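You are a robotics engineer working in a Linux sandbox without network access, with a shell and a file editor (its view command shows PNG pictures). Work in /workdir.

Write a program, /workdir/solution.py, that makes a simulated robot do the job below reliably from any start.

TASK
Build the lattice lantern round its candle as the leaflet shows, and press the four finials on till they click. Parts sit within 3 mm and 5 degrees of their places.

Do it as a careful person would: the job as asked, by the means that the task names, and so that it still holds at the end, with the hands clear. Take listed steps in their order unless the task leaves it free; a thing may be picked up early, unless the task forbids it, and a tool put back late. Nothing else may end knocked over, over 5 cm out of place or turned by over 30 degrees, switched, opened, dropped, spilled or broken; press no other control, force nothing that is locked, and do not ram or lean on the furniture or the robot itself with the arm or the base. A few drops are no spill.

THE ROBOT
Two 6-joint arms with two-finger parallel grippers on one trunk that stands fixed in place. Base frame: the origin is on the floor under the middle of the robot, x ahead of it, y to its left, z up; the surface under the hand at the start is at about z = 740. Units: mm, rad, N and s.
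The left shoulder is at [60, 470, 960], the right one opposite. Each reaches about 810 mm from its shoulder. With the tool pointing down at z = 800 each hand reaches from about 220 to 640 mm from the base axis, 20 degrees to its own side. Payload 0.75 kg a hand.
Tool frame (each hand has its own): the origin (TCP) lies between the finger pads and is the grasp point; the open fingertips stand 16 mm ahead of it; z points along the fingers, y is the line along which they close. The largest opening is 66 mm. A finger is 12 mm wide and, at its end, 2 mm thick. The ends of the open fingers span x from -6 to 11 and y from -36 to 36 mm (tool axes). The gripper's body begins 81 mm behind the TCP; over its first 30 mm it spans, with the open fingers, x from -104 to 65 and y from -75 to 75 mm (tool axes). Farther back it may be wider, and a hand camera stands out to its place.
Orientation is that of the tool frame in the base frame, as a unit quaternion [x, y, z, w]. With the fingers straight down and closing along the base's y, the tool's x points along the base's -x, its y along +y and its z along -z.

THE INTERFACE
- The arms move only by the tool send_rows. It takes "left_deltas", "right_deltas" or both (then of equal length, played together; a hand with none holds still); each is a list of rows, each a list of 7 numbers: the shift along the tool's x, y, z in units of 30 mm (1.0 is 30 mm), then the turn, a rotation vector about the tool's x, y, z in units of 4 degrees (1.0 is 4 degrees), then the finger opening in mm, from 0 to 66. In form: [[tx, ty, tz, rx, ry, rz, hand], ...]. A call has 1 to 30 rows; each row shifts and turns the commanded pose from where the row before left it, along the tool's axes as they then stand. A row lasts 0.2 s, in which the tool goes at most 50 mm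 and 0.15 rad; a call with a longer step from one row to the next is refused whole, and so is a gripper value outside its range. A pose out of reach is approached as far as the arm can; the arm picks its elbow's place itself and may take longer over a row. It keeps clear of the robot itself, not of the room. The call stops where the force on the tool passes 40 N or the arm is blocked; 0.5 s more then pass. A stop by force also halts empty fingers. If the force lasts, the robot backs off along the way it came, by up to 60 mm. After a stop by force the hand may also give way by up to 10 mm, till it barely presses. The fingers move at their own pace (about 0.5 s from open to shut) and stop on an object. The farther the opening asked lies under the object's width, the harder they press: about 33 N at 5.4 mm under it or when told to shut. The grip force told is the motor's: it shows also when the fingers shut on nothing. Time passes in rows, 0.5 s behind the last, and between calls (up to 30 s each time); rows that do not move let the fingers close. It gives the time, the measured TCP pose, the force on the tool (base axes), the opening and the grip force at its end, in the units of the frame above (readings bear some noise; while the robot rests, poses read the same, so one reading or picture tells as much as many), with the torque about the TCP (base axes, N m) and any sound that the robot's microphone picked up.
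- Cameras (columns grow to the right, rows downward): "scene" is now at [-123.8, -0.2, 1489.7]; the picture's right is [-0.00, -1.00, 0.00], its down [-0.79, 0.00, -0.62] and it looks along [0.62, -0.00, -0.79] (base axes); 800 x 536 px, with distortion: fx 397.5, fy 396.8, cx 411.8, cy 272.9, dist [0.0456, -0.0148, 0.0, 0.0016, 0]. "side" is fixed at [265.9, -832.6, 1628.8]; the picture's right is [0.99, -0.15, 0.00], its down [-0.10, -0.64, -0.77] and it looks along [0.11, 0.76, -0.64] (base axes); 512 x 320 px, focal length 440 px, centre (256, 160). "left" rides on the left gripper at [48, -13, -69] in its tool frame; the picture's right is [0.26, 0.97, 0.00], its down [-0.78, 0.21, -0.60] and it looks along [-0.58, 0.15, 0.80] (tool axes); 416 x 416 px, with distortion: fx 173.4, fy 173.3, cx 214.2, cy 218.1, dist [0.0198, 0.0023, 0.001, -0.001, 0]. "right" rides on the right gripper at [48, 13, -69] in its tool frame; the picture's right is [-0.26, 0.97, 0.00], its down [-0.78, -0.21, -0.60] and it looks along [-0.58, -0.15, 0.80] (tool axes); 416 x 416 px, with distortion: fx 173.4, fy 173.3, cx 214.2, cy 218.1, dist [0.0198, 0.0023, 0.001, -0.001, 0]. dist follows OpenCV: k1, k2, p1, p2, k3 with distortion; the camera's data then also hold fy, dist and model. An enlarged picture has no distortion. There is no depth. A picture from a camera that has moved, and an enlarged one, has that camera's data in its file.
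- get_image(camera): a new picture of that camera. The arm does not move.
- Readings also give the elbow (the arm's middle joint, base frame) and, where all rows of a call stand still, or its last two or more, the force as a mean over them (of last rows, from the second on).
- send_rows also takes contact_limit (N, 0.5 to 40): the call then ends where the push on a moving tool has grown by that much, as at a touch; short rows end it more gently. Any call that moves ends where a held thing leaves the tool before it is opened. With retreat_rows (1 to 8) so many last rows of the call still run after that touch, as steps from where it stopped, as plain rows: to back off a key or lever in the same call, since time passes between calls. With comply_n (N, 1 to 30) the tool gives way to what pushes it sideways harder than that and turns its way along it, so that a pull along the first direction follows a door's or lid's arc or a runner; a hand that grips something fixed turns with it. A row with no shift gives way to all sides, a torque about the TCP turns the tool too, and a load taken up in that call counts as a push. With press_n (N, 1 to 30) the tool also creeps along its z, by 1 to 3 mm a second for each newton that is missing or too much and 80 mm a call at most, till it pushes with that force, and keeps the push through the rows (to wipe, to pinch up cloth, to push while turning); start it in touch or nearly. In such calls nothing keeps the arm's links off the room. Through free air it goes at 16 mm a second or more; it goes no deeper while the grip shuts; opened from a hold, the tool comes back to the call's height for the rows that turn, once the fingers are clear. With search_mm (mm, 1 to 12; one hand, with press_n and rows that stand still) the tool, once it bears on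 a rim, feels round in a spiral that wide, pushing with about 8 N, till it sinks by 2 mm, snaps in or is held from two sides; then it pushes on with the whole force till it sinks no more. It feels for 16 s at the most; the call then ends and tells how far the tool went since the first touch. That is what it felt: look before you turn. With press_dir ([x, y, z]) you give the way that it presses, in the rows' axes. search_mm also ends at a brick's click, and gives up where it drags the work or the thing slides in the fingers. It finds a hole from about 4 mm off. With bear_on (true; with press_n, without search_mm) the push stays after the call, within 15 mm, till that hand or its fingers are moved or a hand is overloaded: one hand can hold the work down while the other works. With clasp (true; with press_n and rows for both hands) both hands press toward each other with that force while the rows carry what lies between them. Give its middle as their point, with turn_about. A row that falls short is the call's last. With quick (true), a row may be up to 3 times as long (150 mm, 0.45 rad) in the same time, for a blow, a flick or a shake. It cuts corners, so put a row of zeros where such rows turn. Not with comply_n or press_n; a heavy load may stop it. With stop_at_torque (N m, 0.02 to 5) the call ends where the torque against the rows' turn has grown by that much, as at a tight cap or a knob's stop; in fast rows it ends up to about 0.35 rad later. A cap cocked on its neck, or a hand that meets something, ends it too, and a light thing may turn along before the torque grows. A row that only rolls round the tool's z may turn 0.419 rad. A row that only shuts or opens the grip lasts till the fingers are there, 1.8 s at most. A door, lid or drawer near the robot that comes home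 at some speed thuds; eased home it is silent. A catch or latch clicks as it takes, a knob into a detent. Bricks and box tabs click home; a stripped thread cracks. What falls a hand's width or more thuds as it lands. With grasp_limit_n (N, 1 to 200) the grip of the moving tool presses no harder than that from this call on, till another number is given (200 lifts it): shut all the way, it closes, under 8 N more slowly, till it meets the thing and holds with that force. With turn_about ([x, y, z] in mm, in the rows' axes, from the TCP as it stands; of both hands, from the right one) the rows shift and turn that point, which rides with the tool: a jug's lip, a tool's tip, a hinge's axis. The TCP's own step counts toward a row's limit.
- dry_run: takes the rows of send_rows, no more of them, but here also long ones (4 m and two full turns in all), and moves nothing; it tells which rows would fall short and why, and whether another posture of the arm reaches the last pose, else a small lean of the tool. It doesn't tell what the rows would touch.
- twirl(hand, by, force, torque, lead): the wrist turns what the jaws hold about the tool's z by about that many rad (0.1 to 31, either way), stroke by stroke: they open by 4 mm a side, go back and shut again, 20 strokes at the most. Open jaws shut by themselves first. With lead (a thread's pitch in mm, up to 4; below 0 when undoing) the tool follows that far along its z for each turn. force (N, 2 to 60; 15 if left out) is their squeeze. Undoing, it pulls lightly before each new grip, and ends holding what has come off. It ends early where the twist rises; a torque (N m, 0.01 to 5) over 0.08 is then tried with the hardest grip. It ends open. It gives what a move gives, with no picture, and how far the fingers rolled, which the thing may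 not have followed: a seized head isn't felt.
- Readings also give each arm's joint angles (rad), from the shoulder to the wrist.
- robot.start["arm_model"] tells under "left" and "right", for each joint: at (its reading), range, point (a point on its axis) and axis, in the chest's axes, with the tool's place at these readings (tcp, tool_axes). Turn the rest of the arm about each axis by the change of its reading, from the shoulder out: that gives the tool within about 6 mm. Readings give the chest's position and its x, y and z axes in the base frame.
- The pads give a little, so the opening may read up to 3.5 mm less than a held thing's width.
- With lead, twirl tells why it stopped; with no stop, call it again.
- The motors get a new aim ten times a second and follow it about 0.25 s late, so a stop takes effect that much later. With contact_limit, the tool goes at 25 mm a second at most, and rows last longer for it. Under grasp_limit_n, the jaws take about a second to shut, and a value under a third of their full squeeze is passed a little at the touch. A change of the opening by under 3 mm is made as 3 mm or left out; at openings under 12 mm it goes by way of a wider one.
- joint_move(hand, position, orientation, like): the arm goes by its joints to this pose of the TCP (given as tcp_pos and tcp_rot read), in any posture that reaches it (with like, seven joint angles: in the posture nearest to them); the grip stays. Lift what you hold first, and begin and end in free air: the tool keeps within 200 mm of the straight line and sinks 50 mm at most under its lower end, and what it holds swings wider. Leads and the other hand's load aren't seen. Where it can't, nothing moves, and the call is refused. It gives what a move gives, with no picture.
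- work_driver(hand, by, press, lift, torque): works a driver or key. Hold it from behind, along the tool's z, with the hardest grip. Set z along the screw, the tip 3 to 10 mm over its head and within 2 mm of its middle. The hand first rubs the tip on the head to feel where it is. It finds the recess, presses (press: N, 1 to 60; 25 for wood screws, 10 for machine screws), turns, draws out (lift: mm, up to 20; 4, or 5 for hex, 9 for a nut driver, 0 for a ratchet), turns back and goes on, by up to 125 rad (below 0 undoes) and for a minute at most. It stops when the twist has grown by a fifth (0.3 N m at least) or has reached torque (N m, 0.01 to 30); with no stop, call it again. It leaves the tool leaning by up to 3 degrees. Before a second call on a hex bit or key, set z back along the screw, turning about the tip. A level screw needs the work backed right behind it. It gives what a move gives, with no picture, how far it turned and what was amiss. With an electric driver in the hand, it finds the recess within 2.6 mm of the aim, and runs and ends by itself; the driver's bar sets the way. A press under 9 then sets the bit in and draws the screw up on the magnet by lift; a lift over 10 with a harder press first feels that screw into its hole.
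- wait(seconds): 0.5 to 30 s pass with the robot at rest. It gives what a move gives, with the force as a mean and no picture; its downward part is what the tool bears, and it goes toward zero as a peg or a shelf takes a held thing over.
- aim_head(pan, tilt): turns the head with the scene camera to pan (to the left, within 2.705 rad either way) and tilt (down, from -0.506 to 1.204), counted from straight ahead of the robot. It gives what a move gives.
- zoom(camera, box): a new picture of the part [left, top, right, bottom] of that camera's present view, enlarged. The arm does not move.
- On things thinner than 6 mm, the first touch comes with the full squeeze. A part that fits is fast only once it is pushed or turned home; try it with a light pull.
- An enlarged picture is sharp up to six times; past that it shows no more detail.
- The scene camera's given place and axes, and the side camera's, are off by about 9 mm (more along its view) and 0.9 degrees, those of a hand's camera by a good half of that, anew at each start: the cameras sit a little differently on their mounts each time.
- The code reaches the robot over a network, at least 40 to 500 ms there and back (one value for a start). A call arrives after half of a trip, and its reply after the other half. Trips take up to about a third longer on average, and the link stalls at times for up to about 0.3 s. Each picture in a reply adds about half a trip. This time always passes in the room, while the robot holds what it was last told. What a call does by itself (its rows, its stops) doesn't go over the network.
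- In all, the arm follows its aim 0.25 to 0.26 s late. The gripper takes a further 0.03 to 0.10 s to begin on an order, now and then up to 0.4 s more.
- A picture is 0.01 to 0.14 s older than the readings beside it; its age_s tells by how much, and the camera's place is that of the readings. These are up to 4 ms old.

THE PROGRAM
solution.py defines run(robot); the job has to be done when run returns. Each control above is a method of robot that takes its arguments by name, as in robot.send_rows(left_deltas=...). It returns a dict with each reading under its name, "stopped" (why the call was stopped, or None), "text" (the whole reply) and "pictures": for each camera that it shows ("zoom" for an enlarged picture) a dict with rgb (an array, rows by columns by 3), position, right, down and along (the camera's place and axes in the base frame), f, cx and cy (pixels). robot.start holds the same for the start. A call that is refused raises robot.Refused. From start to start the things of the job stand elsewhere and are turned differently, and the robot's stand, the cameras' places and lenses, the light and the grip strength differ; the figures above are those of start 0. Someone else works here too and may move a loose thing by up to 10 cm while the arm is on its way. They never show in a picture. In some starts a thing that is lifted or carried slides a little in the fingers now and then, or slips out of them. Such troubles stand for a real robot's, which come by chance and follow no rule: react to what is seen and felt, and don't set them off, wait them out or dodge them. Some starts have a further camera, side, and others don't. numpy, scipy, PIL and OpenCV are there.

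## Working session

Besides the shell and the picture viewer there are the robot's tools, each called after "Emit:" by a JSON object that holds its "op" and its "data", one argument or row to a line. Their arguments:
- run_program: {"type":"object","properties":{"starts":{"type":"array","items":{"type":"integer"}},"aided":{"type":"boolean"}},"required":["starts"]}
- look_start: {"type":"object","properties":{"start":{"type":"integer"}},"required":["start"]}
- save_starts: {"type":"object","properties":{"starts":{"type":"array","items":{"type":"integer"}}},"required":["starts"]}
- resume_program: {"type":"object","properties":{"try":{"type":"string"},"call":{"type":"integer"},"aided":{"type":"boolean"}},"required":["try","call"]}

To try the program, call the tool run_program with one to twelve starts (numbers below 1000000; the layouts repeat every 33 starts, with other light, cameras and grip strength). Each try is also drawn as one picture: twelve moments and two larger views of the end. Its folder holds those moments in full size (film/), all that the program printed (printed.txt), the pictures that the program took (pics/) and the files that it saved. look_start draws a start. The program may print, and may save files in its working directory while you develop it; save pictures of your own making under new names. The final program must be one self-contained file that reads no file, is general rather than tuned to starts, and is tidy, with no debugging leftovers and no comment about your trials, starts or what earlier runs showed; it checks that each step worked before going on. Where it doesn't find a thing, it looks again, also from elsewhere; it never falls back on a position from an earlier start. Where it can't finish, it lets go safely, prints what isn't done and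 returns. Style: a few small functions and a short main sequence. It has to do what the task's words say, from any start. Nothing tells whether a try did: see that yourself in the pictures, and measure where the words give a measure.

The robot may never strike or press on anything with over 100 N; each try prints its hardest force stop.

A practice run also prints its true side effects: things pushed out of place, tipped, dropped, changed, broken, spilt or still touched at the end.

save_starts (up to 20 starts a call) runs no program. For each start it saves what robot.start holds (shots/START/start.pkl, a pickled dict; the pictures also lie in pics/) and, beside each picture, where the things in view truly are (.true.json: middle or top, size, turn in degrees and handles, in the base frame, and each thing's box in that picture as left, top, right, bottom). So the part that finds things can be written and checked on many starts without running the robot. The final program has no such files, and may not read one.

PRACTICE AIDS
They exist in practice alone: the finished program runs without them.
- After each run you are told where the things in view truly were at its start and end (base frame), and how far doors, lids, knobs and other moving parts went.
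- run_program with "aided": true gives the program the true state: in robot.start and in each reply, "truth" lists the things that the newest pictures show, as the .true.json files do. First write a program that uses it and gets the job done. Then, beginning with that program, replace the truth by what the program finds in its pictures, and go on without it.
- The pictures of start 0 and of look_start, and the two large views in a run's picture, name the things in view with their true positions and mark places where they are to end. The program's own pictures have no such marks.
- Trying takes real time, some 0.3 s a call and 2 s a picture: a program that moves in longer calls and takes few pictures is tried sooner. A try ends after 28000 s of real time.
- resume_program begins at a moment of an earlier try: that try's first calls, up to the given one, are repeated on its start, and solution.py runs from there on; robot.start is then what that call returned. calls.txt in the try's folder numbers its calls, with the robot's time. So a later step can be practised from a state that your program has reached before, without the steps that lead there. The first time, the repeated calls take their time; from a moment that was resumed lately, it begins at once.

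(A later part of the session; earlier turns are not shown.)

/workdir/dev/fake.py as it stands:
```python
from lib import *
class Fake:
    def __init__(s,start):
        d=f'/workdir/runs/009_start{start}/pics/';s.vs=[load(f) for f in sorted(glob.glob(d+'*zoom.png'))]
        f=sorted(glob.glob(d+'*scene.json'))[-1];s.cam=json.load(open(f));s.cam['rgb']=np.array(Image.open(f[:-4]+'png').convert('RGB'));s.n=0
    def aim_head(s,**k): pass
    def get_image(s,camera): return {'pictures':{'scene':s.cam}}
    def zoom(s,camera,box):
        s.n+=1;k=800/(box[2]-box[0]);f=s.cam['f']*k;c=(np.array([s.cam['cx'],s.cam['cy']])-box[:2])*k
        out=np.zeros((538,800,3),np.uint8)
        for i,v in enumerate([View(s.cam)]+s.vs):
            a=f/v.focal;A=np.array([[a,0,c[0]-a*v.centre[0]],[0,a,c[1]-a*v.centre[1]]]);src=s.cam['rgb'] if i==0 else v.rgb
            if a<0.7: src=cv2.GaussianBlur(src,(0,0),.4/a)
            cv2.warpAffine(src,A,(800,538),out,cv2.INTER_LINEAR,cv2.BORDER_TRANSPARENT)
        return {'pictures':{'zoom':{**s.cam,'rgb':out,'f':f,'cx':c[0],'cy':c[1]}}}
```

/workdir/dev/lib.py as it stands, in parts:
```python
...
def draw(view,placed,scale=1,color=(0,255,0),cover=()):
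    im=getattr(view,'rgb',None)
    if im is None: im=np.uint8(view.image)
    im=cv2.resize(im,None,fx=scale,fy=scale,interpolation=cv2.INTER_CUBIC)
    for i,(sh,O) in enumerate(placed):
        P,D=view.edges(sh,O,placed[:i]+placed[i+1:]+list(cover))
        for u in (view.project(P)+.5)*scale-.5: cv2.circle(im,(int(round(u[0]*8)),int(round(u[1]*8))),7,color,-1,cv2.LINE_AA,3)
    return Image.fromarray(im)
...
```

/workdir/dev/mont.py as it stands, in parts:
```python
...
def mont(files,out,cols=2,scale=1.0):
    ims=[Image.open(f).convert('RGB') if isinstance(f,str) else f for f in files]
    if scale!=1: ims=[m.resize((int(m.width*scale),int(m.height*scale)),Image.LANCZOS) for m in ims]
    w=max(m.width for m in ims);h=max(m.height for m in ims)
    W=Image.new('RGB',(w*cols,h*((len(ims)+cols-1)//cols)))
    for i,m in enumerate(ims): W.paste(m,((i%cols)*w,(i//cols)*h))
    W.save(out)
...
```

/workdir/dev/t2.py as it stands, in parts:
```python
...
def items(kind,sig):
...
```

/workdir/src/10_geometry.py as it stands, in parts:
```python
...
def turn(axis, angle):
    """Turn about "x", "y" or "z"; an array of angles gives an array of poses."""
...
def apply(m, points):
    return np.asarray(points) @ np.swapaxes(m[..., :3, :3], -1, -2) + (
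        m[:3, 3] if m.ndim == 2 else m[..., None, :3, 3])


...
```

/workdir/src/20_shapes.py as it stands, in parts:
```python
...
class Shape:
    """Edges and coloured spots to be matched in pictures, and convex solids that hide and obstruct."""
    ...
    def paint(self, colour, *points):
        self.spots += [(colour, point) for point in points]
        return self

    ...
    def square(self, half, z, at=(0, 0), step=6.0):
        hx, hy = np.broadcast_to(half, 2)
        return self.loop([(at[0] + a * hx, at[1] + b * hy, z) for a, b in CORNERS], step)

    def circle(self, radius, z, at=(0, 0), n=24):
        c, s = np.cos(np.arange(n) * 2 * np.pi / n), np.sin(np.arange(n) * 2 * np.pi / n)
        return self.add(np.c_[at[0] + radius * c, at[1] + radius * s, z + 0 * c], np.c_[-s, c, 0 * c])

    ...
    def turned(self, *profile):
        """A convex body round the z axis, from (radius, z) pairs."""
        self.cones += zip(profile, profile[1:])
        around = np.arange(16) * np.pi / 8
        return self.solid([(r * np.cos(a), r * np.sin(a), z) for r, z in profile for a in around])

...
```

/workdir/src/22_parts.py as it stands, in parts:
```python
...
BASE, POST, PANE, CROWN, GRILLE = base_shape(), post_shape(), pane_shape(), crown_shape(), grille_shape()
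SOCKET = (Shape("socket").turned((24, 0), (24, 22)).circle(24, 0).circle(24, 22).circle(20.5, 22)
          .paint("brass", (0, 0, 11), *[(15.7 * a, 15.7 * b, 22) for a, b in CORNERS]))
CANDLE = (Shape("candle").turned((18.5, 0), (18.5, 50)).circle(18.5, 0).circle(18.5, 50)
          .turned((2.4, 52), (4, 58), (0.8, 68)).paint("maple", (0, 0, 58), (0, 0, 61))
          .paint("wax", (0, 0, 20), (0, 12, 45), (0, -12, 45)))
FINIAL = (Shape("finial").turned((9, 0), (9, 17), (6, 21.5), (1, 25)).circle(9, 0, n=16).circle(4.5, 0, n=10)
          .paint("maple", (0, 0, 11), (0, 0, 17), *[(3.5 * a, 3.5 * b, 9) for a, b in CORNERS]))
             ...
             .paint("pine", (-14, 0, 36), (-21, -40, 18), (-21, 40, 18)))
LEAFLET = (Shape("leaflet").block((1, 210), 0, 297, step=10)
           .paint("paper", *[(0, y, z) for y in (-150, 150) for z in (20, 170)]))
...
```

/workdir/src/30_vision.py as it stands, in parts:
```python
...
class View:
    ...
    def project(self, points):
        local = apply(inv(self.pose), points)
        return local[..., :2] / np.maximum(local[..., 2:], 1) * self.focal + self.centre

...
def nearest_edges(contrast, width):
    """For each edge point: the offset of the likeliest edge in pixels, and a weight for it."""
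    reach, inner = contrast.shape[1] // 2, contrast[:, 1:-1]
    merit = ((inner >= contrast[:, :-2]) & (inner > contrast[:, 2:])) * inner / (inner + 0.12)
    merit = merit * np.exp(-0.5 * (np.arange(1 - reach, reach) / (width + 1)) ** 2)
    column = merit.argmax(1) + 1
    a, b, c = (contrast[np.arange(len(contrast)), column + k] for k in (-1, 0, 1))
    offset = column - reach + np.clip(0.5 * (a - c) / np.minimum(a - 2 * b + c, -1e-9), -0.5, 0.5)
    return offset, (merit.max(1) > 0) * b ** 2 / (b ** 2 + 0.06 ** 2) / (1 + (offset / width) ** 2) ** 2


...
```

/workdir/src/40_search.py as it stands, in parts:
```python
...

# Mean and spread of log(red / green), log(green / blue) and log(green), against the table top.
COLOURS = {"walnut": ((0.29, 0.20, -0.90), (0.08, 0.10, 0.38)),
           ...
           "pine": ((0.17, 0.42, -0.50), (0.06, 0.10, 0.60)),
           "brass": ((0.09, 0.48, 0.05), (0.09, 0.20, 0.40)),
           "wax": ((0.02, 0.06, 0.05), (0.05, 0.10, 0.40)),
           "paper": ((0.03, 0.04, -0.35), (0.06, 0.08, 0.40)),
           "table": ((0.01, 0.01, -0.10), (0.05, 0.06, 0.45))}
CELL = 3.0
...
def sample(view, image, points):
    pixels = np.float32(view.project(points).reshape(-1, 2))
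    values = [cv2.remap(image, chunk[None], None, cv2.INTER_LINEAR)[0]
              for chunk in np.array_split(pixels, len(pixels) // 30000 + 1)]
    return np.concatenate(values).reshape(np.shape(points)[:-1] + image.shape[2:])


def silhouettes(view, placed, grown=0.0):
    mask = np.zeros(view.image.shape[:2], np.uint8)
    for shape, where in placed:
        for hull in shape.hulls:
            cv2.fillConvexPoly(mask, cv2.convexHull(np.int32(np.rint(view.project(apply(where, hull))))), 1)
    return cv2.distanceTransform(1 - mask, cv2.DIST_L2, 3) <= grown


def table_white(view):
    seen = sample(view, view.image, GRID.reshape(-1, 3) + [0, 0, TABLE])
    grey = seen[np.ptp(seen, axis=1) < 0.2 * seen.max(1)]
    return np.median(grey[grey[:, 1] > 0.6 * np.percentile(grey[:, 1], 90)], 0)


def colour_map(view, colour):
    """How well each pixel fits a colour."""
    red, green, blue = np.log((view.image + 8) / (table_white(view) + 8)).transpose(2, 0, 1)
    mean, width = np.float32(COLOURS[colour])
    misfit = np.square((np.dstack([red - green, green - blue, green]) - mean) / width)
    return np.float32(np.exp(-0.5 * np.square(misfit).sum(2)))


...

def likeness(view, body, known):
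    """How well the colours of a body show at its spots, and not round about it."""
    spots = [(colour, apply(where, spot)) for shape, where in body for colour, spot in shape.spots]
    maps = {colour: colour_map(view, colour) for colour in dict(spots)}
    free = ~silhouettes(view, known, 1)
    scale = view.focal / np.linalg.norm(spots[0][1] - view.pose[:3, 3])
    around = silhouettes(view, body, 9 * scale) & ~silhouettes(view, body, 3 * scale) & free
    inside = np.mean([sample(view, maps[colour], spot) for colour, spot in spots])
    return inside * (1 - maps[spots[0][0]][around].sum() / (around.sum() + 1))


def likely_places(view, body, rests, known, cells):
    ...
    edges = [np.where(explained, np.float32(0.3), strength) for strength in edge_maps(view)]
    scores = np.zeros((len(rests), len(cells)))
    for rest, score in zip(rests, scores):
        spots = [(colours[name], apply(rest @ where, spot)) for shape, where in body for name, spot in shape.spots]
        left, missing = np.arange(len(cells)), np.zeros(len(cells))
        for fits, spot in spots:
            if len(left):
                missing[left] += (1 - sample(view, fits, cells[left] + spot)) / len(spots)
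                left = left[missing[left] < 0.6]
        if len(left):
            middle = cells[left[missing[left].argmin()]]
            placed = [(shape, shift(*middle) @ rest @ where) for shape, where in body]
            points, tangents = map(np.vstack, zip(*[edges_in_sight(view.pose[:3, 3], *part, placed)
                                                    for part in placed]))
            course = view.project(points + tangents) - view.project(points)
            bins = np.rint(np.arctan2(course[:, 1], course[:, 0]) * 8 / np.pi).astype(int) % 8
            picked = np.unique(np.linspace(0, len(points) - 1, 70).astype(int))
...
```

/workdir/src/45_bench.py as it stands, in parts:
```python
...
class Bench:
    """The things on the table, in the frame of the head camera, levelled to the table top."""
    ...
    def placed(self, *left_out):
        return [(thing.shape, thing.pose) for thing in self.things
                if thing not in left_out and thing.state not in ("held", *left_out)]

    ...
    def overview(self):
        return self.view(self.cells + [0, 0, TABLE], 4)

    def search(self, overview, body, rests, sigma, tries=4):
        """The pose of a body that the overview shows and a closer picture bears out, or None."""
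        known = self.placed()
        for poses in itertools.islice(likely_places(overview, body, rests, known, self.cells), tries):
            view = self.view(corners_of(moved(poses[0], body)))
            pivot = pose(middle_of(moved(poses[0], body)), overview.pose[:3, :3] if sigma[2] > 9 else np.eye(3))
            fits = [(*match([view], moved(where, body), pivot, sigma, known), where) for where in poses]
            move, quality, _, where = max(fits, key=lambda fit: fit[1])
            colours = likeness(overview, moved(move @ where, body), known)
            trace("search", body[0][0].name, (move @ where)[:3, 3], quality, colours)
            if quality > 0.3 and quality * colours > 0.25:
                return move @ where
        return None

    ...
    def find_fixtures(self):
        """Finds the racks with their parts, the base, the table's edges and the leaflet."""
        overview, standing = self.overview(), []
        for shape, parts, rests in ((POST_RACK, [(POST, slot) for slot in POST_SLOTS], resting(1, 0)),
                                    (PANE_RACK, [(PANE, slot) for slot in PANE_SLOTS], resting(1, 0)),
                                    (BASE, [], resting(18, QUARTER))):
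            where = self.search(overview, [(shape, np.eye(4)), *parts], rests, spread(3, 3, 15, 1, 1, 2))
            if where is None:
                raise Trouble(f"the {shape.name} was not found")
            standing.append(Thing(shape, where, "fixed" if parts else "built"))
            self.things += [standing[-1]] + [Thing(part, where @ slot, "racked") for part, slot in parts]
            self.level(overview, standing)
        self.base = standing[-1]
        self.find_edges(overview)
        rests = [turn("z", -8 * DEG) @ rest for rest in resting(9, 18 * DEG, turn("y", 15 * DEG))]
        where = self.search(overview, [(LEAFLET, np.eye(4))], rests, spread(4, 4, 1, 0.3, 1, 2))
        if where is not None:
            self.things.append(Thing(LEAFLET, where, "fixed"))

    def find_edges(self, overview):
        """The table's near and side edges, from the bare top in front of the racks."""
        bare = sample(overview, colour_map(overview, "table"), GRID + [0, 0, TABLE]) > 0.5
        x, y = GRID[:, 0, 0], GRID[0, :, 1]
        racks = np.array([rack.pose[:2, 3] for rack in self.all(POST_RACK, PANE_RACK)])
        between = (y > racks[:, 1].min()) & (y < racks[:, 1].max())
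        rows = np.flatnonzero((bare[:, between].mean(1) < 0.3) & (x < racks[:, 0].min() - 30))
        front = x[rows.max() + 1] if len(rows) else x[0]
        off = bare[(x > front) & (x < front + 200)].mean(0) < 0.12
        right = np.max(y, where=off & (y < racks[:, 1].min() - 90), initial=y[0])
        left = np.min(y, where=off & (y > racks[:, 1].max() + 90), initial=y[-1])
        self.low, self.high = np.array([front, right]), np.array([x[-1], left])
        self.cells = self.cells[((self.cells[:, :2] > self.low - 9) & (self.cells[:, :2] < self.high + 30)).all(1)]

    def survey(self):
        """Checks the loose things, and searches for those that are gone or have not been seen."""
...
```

View /workdir/pics/a.png

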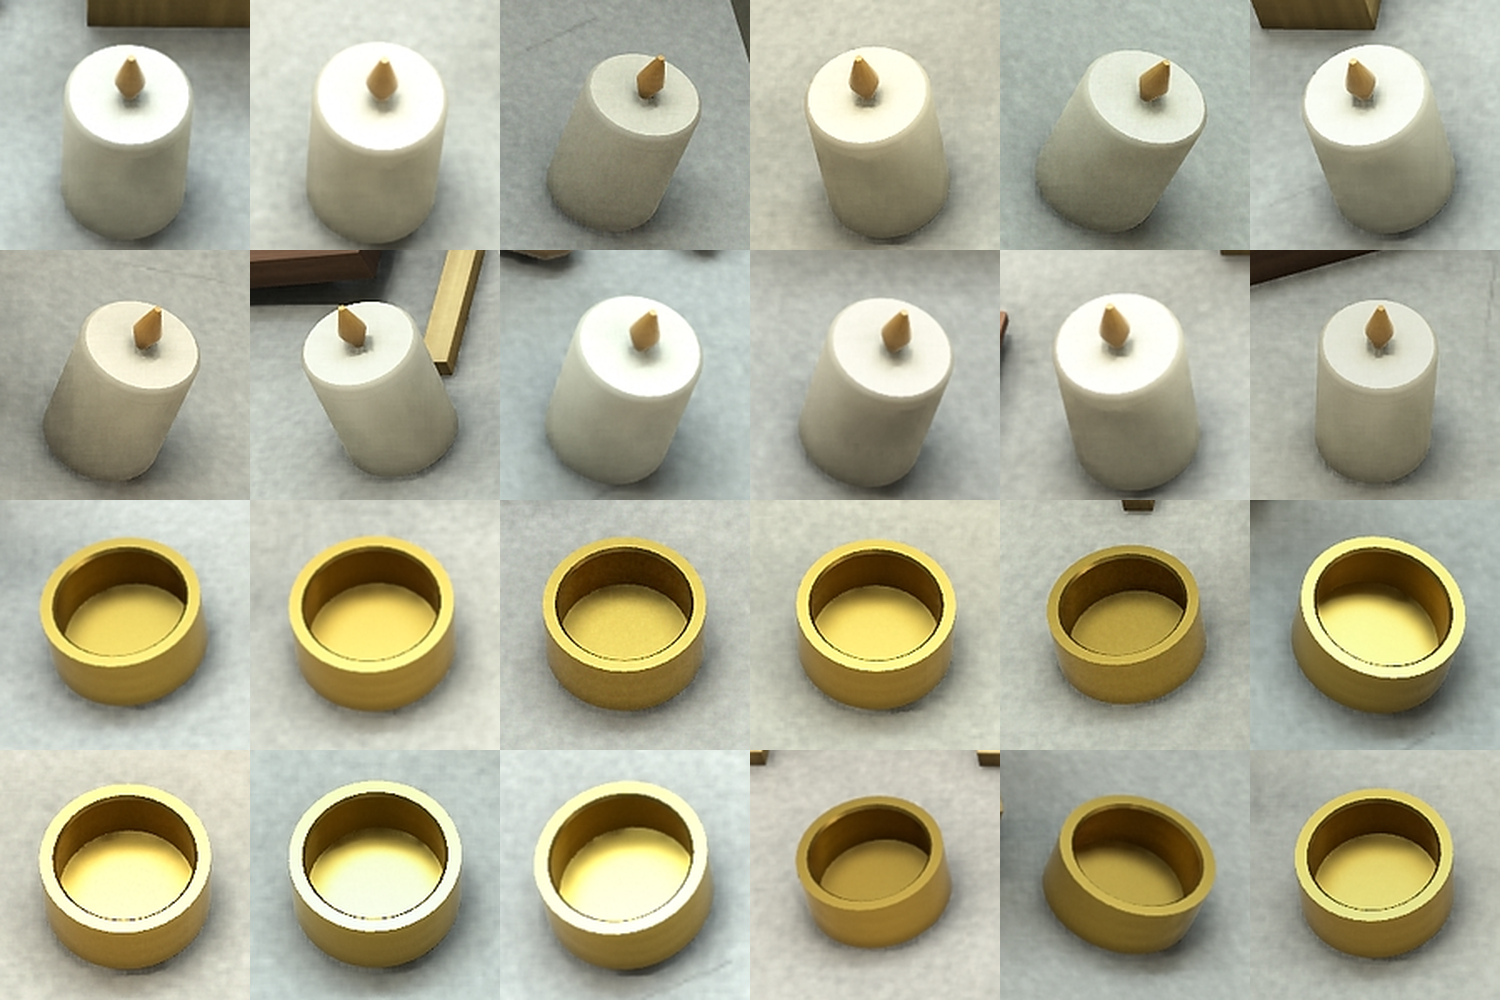

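```bash
cd /workdir/src
python - <<'E'
import re
s=open('22_parts.py').read()
a=s.index('SOCKET = ');b=s.index('FINIAL = ')
s=s[:a]+'''SOCKET = (Shape("socket").turned((24, 0), (24, 22)).circle(24, 0).circle(24, 22).circle(20.5, 22)
          .paint("brass", *[(22 * a, b, 11) for a in (-1, 1) for b in (-8, 0, 8)]))
CANDLE = (Shape("candle").turned((18.5, 0), (18.5, 48.5)).circle(18.5, 0, n=16).circle(17, 50, n=32)
          .turned((1.2, 53), (4.2, 58), (0.8, 68)).paint("flame", (0, 0, 57), (0, 0, 59), (0, 0, 61))
          .paint("wax", (0, 0, 20), (0, 12, 45), (0, -12, 45)))
'''+s[b:]
a=s.index('LEAFLET = ');b=s.index('POST_SLOTS')
s=s[:a]+s[b:]
open('22_parts.py','w').write(s)
s=open('40_search.py').read()
s=s.replace('''"brass": ((0.09, 0.48, 0.05), (0.09, 0.20, 0.40)),''','''"brass": ((0.18, 0.75, -0.60), (0.14, 0.38, 0.75)),
           "flame": ((0.28, 0.55, -0.45), (0.12, 0.25, 0.45)),''').replace('''           "paper": ((0.03, 0.04, -0.35), (0.06, 0.08, 0.40)),\n''','')
s=s.replace("left = left[missing[left] < 0.6]","left = left[missing[left] < 0.48]")
open('40_search.py','w').write(s)
s=open('30_vision.py').read()
s=s.replace("0.06 ** 2","0.04 ** 2")
open('30_vision.py','w').write(s)
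s=open('45_bench.py').read()
a=s.index('        rests = [turn("z", -8');b=s.index('\n    def find_edges')
s=s[:a]+s[b:]
s=s.replace(", the table's edges and the leaflet"," and the table's edges").replace("likeness(overview,","likeness(view,")
s=s.replace("np.array([x[-1], left])","np.array([racks[:, 0].max() + 300, left])")
s=s.replace("if quality > 0.3 and quality * colours > 0.25:","if quality > 0.4 and quality * colours > 0.3:")
open('45_bench.py','w').write(s)
E
cd ../dev; cat > t6.py <<'E'
import lib
from fake import *
ims=[]
for s in range(33,45):
    log=[];lib.trace=lambda *v:log.append(f'{v[1][:4]}:{v[3]:.2f}/{v[4]:.2f}'+(f'@{v[2][0]:.0f},{v[2][1]:.0f}' if v[1]=='finial' else ''))
    t=time.time();r=Fake(s);b=Bench(r);b.find_fixtures();b.survey()
    print(s,*log);ims.append(draw(b.overview(),b.placed()))
mont(ims[6:],'../pics/b.png',2)
E
python t6.py
```

```text
33 post:0.74/0.74 pane:0.76/0.44 base:0.90/0.65 crow:0.82/0.89 gril:0.84/0.82 sock:0.66/0.50 cand:0.54/0.77 fini:0.66/0.89@452,-211 fini:0.70/0.88@377,43 fini:0.70/0.86@432,8 fini:0.77/0.72@404,-182
34 post:0.62/0.76 pane:0.74/0.54 base:0.85/0.68 crow:0.83/0.89 gril:0.82/0.81 sock:0.65/0.50 cand:0.55/0.78 fini:0.76/0.97@321,-254 fini:0.59/0.92@321,-171 fini:0.71/0.86@578,-252 fini:0.52/0.43@456,340 fini:0.61/0.44@546,329 fini:0.25/0.62@424,-322 fini:0.44/0.40@521,328
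35 post:0.55/0.76 pane:0.75/0.45 base:0.92/0.69 crow:0.83/0.87 gril:0.78/0.81 sock:0.70/0.49 cand:0.62/0.90 fini:0.66/0.85@587,-310 fini:0.64/0.92@309,-65 fini:0.76/0.69@346,-303 fini:0.78/0.85@631,-140Traceback (most recent call last):
  File "/workdir/dev/t6.py", line 6, in <module>
    t=time.time();r=Fake(s);b=Bench(r);b.find_fixtures();b.survey()
                                       ~~~~~~~~~~~~~~~^^
  File "src", line 558, in find_fixtures
lib.Trouble: the pane rack was not found
```

View /workdir/pics/b.png

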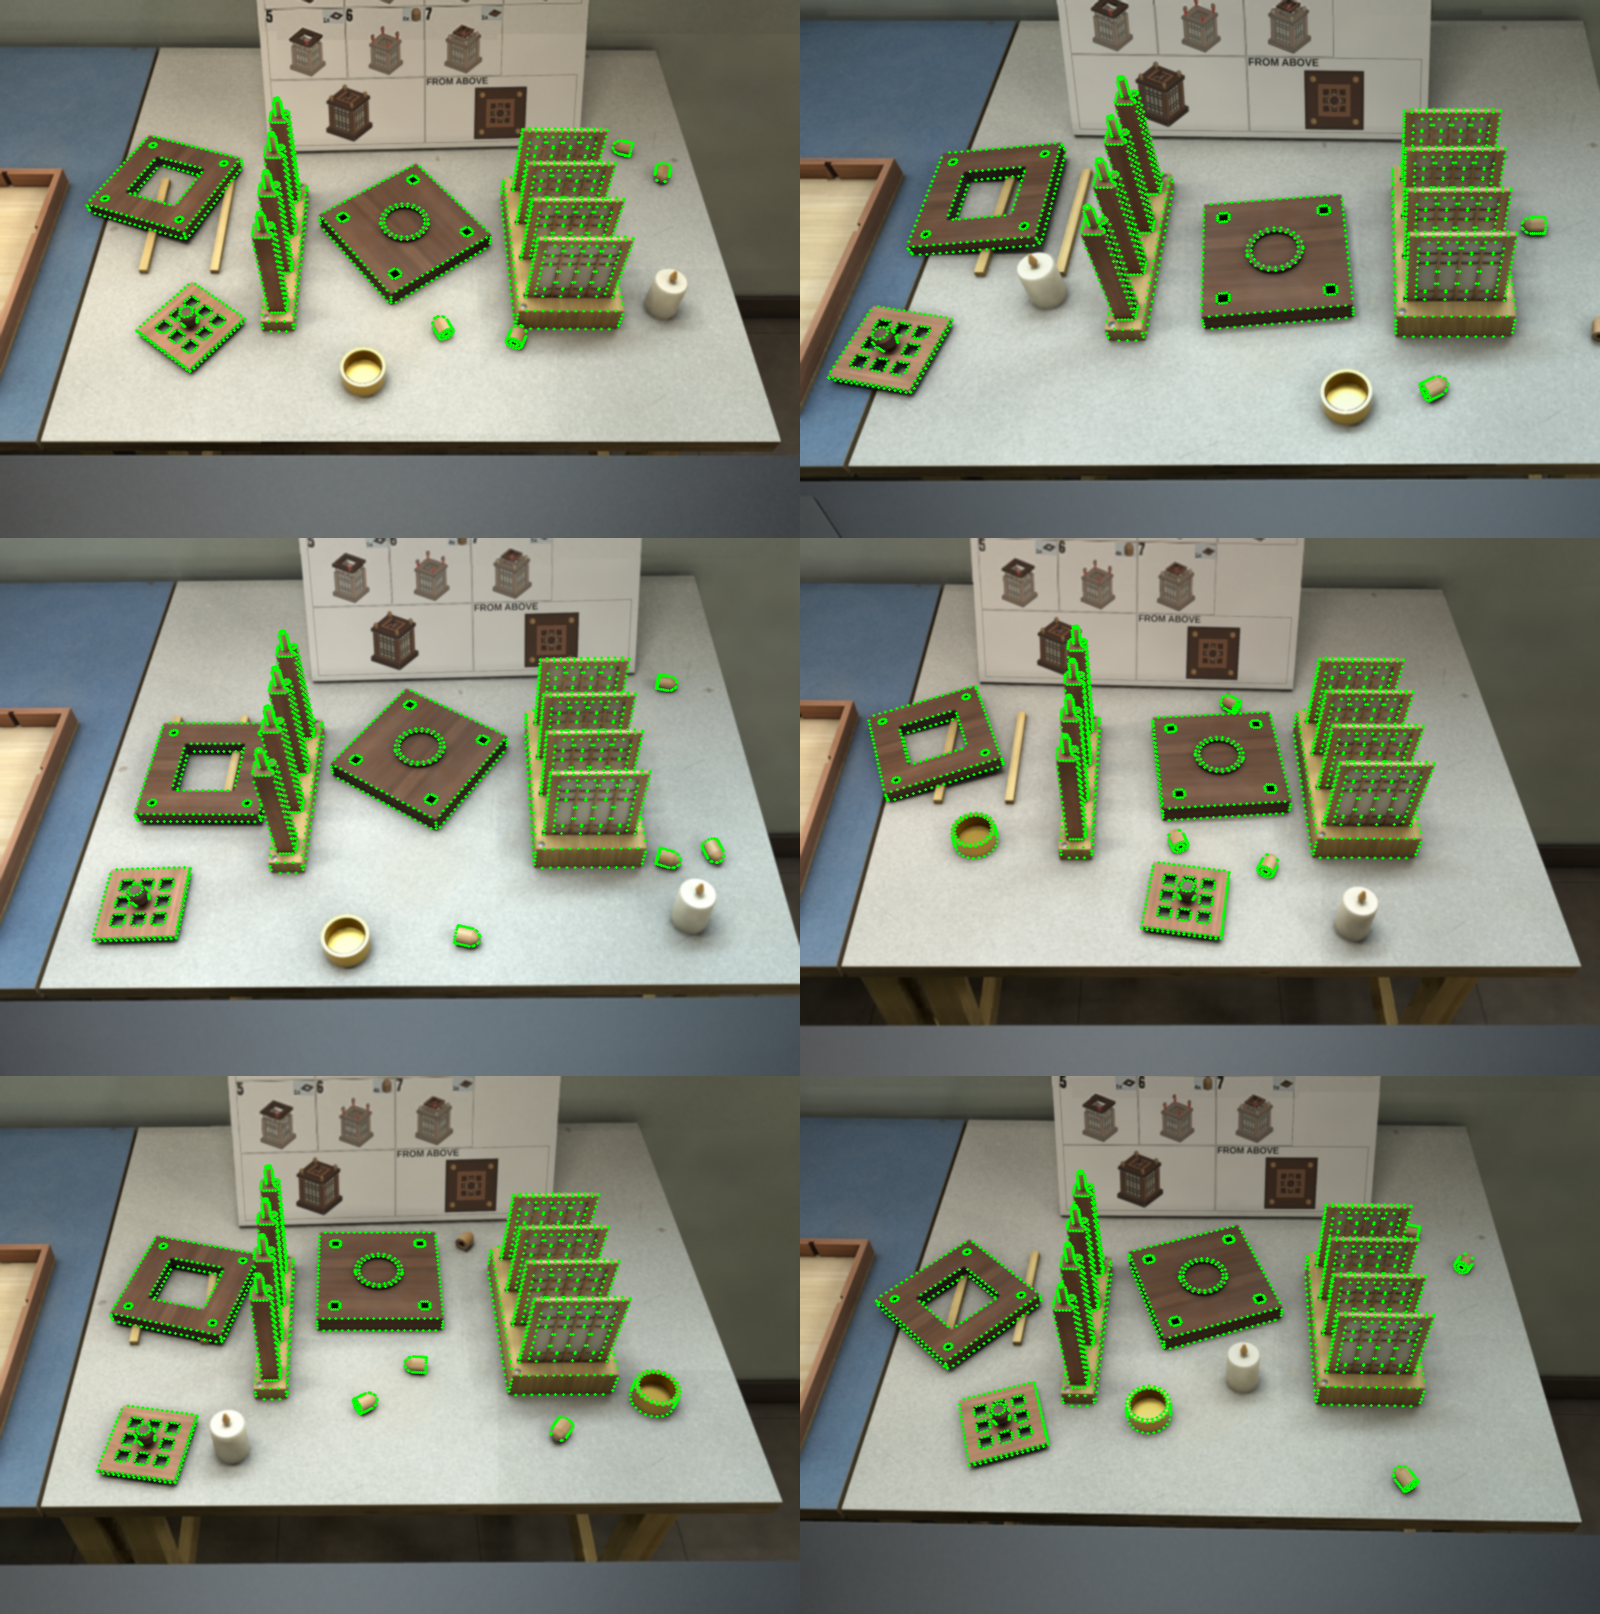

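```bash
cd /workdir/dev; cat > t8.py <<'E'
exec(open('t1.py').read())
S=dict(base=BASE,post=POST,pane=PANE,pr=POST_RACK,nr=PANE_RACK,crown=CROWN,grille=GRILLE,socket=SOCKET,candle=CANDLE,finial=FINIAL)
res={}
def tone(v,P):
    c=np.log((sample(v,v.image,P)+8)/(table_white(v)+8));k=1-0.6*np.minimum(c[:,1],0)
    return np.c_[(c[:,0]-c[:,1])/k,(c[:,1]-c[:,2])/k,c[:,1]]
for s,vs,W in data:
    b=None
    for k,m in W:
        if k=='finial':
            v=vs[0];t=tone(v,apply(m,(0,0,12.5))+np.random.uniform(-6,6,(60,3))*[1,1,0]);res.setdefault((k,'maple'),[]).extend(t[t[:,0]>0.1]);continue
        for v in vs:
            for col,p in S[k].spots:
                P=apply(m,[p]);u=v.project(P)[0]
                if (u>5).all() and (u<[795,533]).all(): res.setdefault((k,col,p[0]>0 if k=='socket' else 0),[]).append(tone(v,P)[0])
    v=vs[0];x0,y0=[m[:2,3] for k,m in W if k=='pr'][0];g=np.mgrid[x0-135:x0+200:6,y0-450:y0+150:6,740:741].reshape(3,-1).T
    free=sample(v,np.float32(~silhouettes(v,[(S[k],m) for k,m in W],8)),g)>.99;res.setdefault('table',[]).extend(tone(v,g[free]))
for k,a in res.items(): print(k,np.percentile(a,[4,50,96],axis=0).T.ravel())
E
python t8.py
```

```text
('base', 'walnut', 0) [ 0.15  0.17  0.19  0.08  0.11  0.12 -0.92 -0.72 -0.53]
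('socket', 'brass', False) [ 0.03  0.15  0.24  0.13  0.48  0.86 -1.46 -0.58 -0.01]
('socket', 'brass', True) [ 0.04  0.15  0.25  0.16  0.52  1.   -1.41 -0.57  0.2 ]
('candle', 'flame', 0) [ 0.15  0.19  0.23  0.27  0.37  0.44 -0.67 -0.54 -0.33]
('candle', 'wax', 0) [-0.01  0.03  0.22 -0.03  0.06  0.4  -0.58  0.07  0.35]
('pr', 'pine', 0) [ 0.12  0.13  0.16  0.29  0.32  0.36 -1.09 -0.68 -0.22]
('post', 'walnut', 0) [ 0.18  0.2   0.22  0.13  0.17  0.19 -1.36 -1.1  -0.81]
('post', 'maple', 0) [ 0.16  0.18  0.19  0.23  0.25  0.27 -0.82 -0.5  -0.37]
('nr', 'pine', 0) [ 0.12  0.13  0.15  0.29  0.32  0.34 -1.06 -0.92 -0.4 ]
('pane', 'maple', 0) [ 0.14  0.17  0.2   0.23  0.26  0.29 -0.86 -0.68 -0.47]
('crown', 'walnut', 0) [ 0.17  0.19  0.2   0.1   0.12  0.15 -0.88 -0.72 -0.57]
('grille', 'cherry', 0) [ 0.21  0.22  0.24  0.14  0.15  0.16 -0.4  -0.26 -0.13]
('finial', 'maple') [ 0.12  0.15  0.18  0.17  0.21  0.26 -0.71 -0.17  0.09]
table [-0.05 -0.02  0.01 -0.03 -0.01  0.01 -0.1   0.13  0.21]
```

```bash
cd /workdir/src
python - <<'E'
s=open('40_search.py').read()
a=s.index('# Mean and');b=s.index('CELL =')
s=s[:a]+'''# Middle and width of each colour's redness, yellowness and lightness, against the table top.
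COLOURS = {"walnut": ((0.185, 0.13, -0.95), (0.06, 0.08, 0.55)),
           "cherry": ((0.22, 0.15, -0.25), (0.05, 0.06, 0.30)),
           "maple": ((0.16, 0.23, -0.40), (0.055, 0.075, 0.60)),
           "pine": ((0.135, 0.32, -0.50), (0.05, 0.07, 0.75)),
           "brass": ((0.14, 0.62, -0.60), (0.13, 0.42, 0.95)),
           "flame": ((0.20, 0.38, -0.50), (0.08, 0.15, 0.40)),
           "wax": ((0.02, 0.05, -0.05), (0.06, 0.10, 0.55)),
           "table": ((-0.01, 0.0, -0.10), (0.06, 0.07, 0.60))}
'''+s[b:]
s=s.replace('''    misfit = np.square((np.dstack([red - green, green - blue, green]) - mean) / width)
''','''    shade = 1 - 0.6 * np.minimum(green, 0)
    misfit = np.square((np.dstack([(red - green) / shade, (green - blue) / shade, green]) - mean) / width)
''')
open('40_search.py','w').write(s)
E
cd ../dev; python t6.py
```

```text
33 post:0.74/0.95 pane:0.75/0.94 base:0.90/0.89 crow:0.83/0.96 gril:0.84/0.99 sock:0.66/0.71 cand:0.54/0.90 fini:0.66/0.97@452,-211 fini:0.70/0.96@377,43 fini:0.77/0.90@403,-182 fini:0.71/0.91@432,8
34 post:0.65/0.97 pane:0.74/0.95 base:0.85/0.90 crow:0.83/0.96 gril:0.82/0.99 sock:0.64/0.74 cand:0.55/0.84 fini:0.76/0.98@321,-253 fini:0.69/0.95@428,-333 fini:0.59/0.96@321,-171 fini:0.71/0.92@578,-252
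35 post:0.67/0.96 pane:0.75/0.92 base:0.92/0.90 crow:0.84/0.95 gril:0.82/0.99 sock:0.71/0.73 cand:0.63/0.92 fini:0.65/0.97@308,-65 fini:0.66/0.84@586,-309 fini:0.77/0.85@347,-303 fini:0.69/0.85@630,-140
36 post:0.65/0.92 pane:0.75/0.92 base:0.89/0.95 crow:0.86/0.95 gril:0.77/1.00 sock:0.62/0.73 cand:0.61/0.94 fini:0.75/0.95@514,-420 fini:0.66/0.96@543,-344 fini:0.70/0.94@381,-237 fini:0.43/0.49@742,-210 fini:0.57/0.50@744,-141 fini:0.31/0.13@617,167 fini:0.32/0.13@565,167
37 post:0.63/0.89 pane:0.78/0.91 base:0.91/0.90 crow:0.88/0.97 gril:0.88/1.00 sock:0.65/0.71 cand:0.63/0.95 fini:0.64/0.93@379,-252 fini:0.69/0.91@405,-91 fini:0.74/0.99@346,-120 fini:0.80/0.91@359,-311
38 post:0.75/0.94 pane:0.77/0.95 base:0.91/0.89 crow:0.88/0.96 gril:0.84/0.99 sock:0.72/0.69 cand:0.57/0.96 fini:0.78/0.99@627,-258 fini:0.70/0.96@560,-211 fini:0.74/0.87@270,63 fini:0.69/0.94@373,96
39 post:0.66/0.98 pane:0.75/0.92 base:0.92/0.93 crow:0.86/0.96 gril:0.86/0.99 sock:0.68/0.74 cand:0.70/0.96 fini:0.70/0.88@348,-119 fini:0.78/0.94@622,-341 fini:0.63/0.95@359,-45 fini:0.62/0.91@657,-304
40 post:0.77/0.90 pane:0.77/0.91 base:0.92/0.92 crow:0.85/0.96 gril:0.87/0.97 sock:0.67/0.75 cand:0.67/0.96 fini:0.71/0.97@310,-43 fini:0.78/0.90@373,-219 fini:0.75/0.97@519,-180 fini:0.69/0.49@680,19
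41 post:0.71/0.98 pane:0.74/0.95 base:0.83/0.92 crow:0.85/0.95 gril:0.81/0.99 sock:0.55/0.76 cand:0.52/0.91 fini:0.60/0.98@661,-255 fini:0.66/0.93@405,-274 fini:0.67/0.77@389,-215 fini:0.72/0.91@294,3
42 post:0.59/0.90 pane:0.75/0.93 base:0.90/0.92 crow:0.86/0.97 gril:0.83/0.99 sock:0.64/0.69 cand:0.56/0.92 fini:0.63/0.97@422,-15 fini:0.62/0.97@653,-91 fini:0.62/0.93@390,-109 fini:0.50/0.49@718,-96 fini:0.68/0.49@720,-26
43 post:0.62/0.90 pane:0.74/0.92 base:0.88/0.91 crow:0.83/0.94 gril:0.83/1.00 sock:0.64/0.72 cand:0.58/0.90 fini:0.68/0.95@398,-15 fini:0.69/0.94@374,-240 fini:0.69/0.96@456,-94 fini:0.69/0.76@656,-153
44 post:0.72/0.96 pane:0.75/0.89 base:0.89/0.91 crow:0.86/0.95 gril:0.71/0.99 sock:0.59/0.72 cand:0.65/0.96 fini:0.67/0.85@589,-328 fini:0.67/0.95@276,-213 fini:0.65/0.95@652,-282 fini:0.33/0.49@709,-151 fini:0.32/0.21@548,308 fini:0.22/0.26@500,228 fini:0.29/0.34@560,214
```

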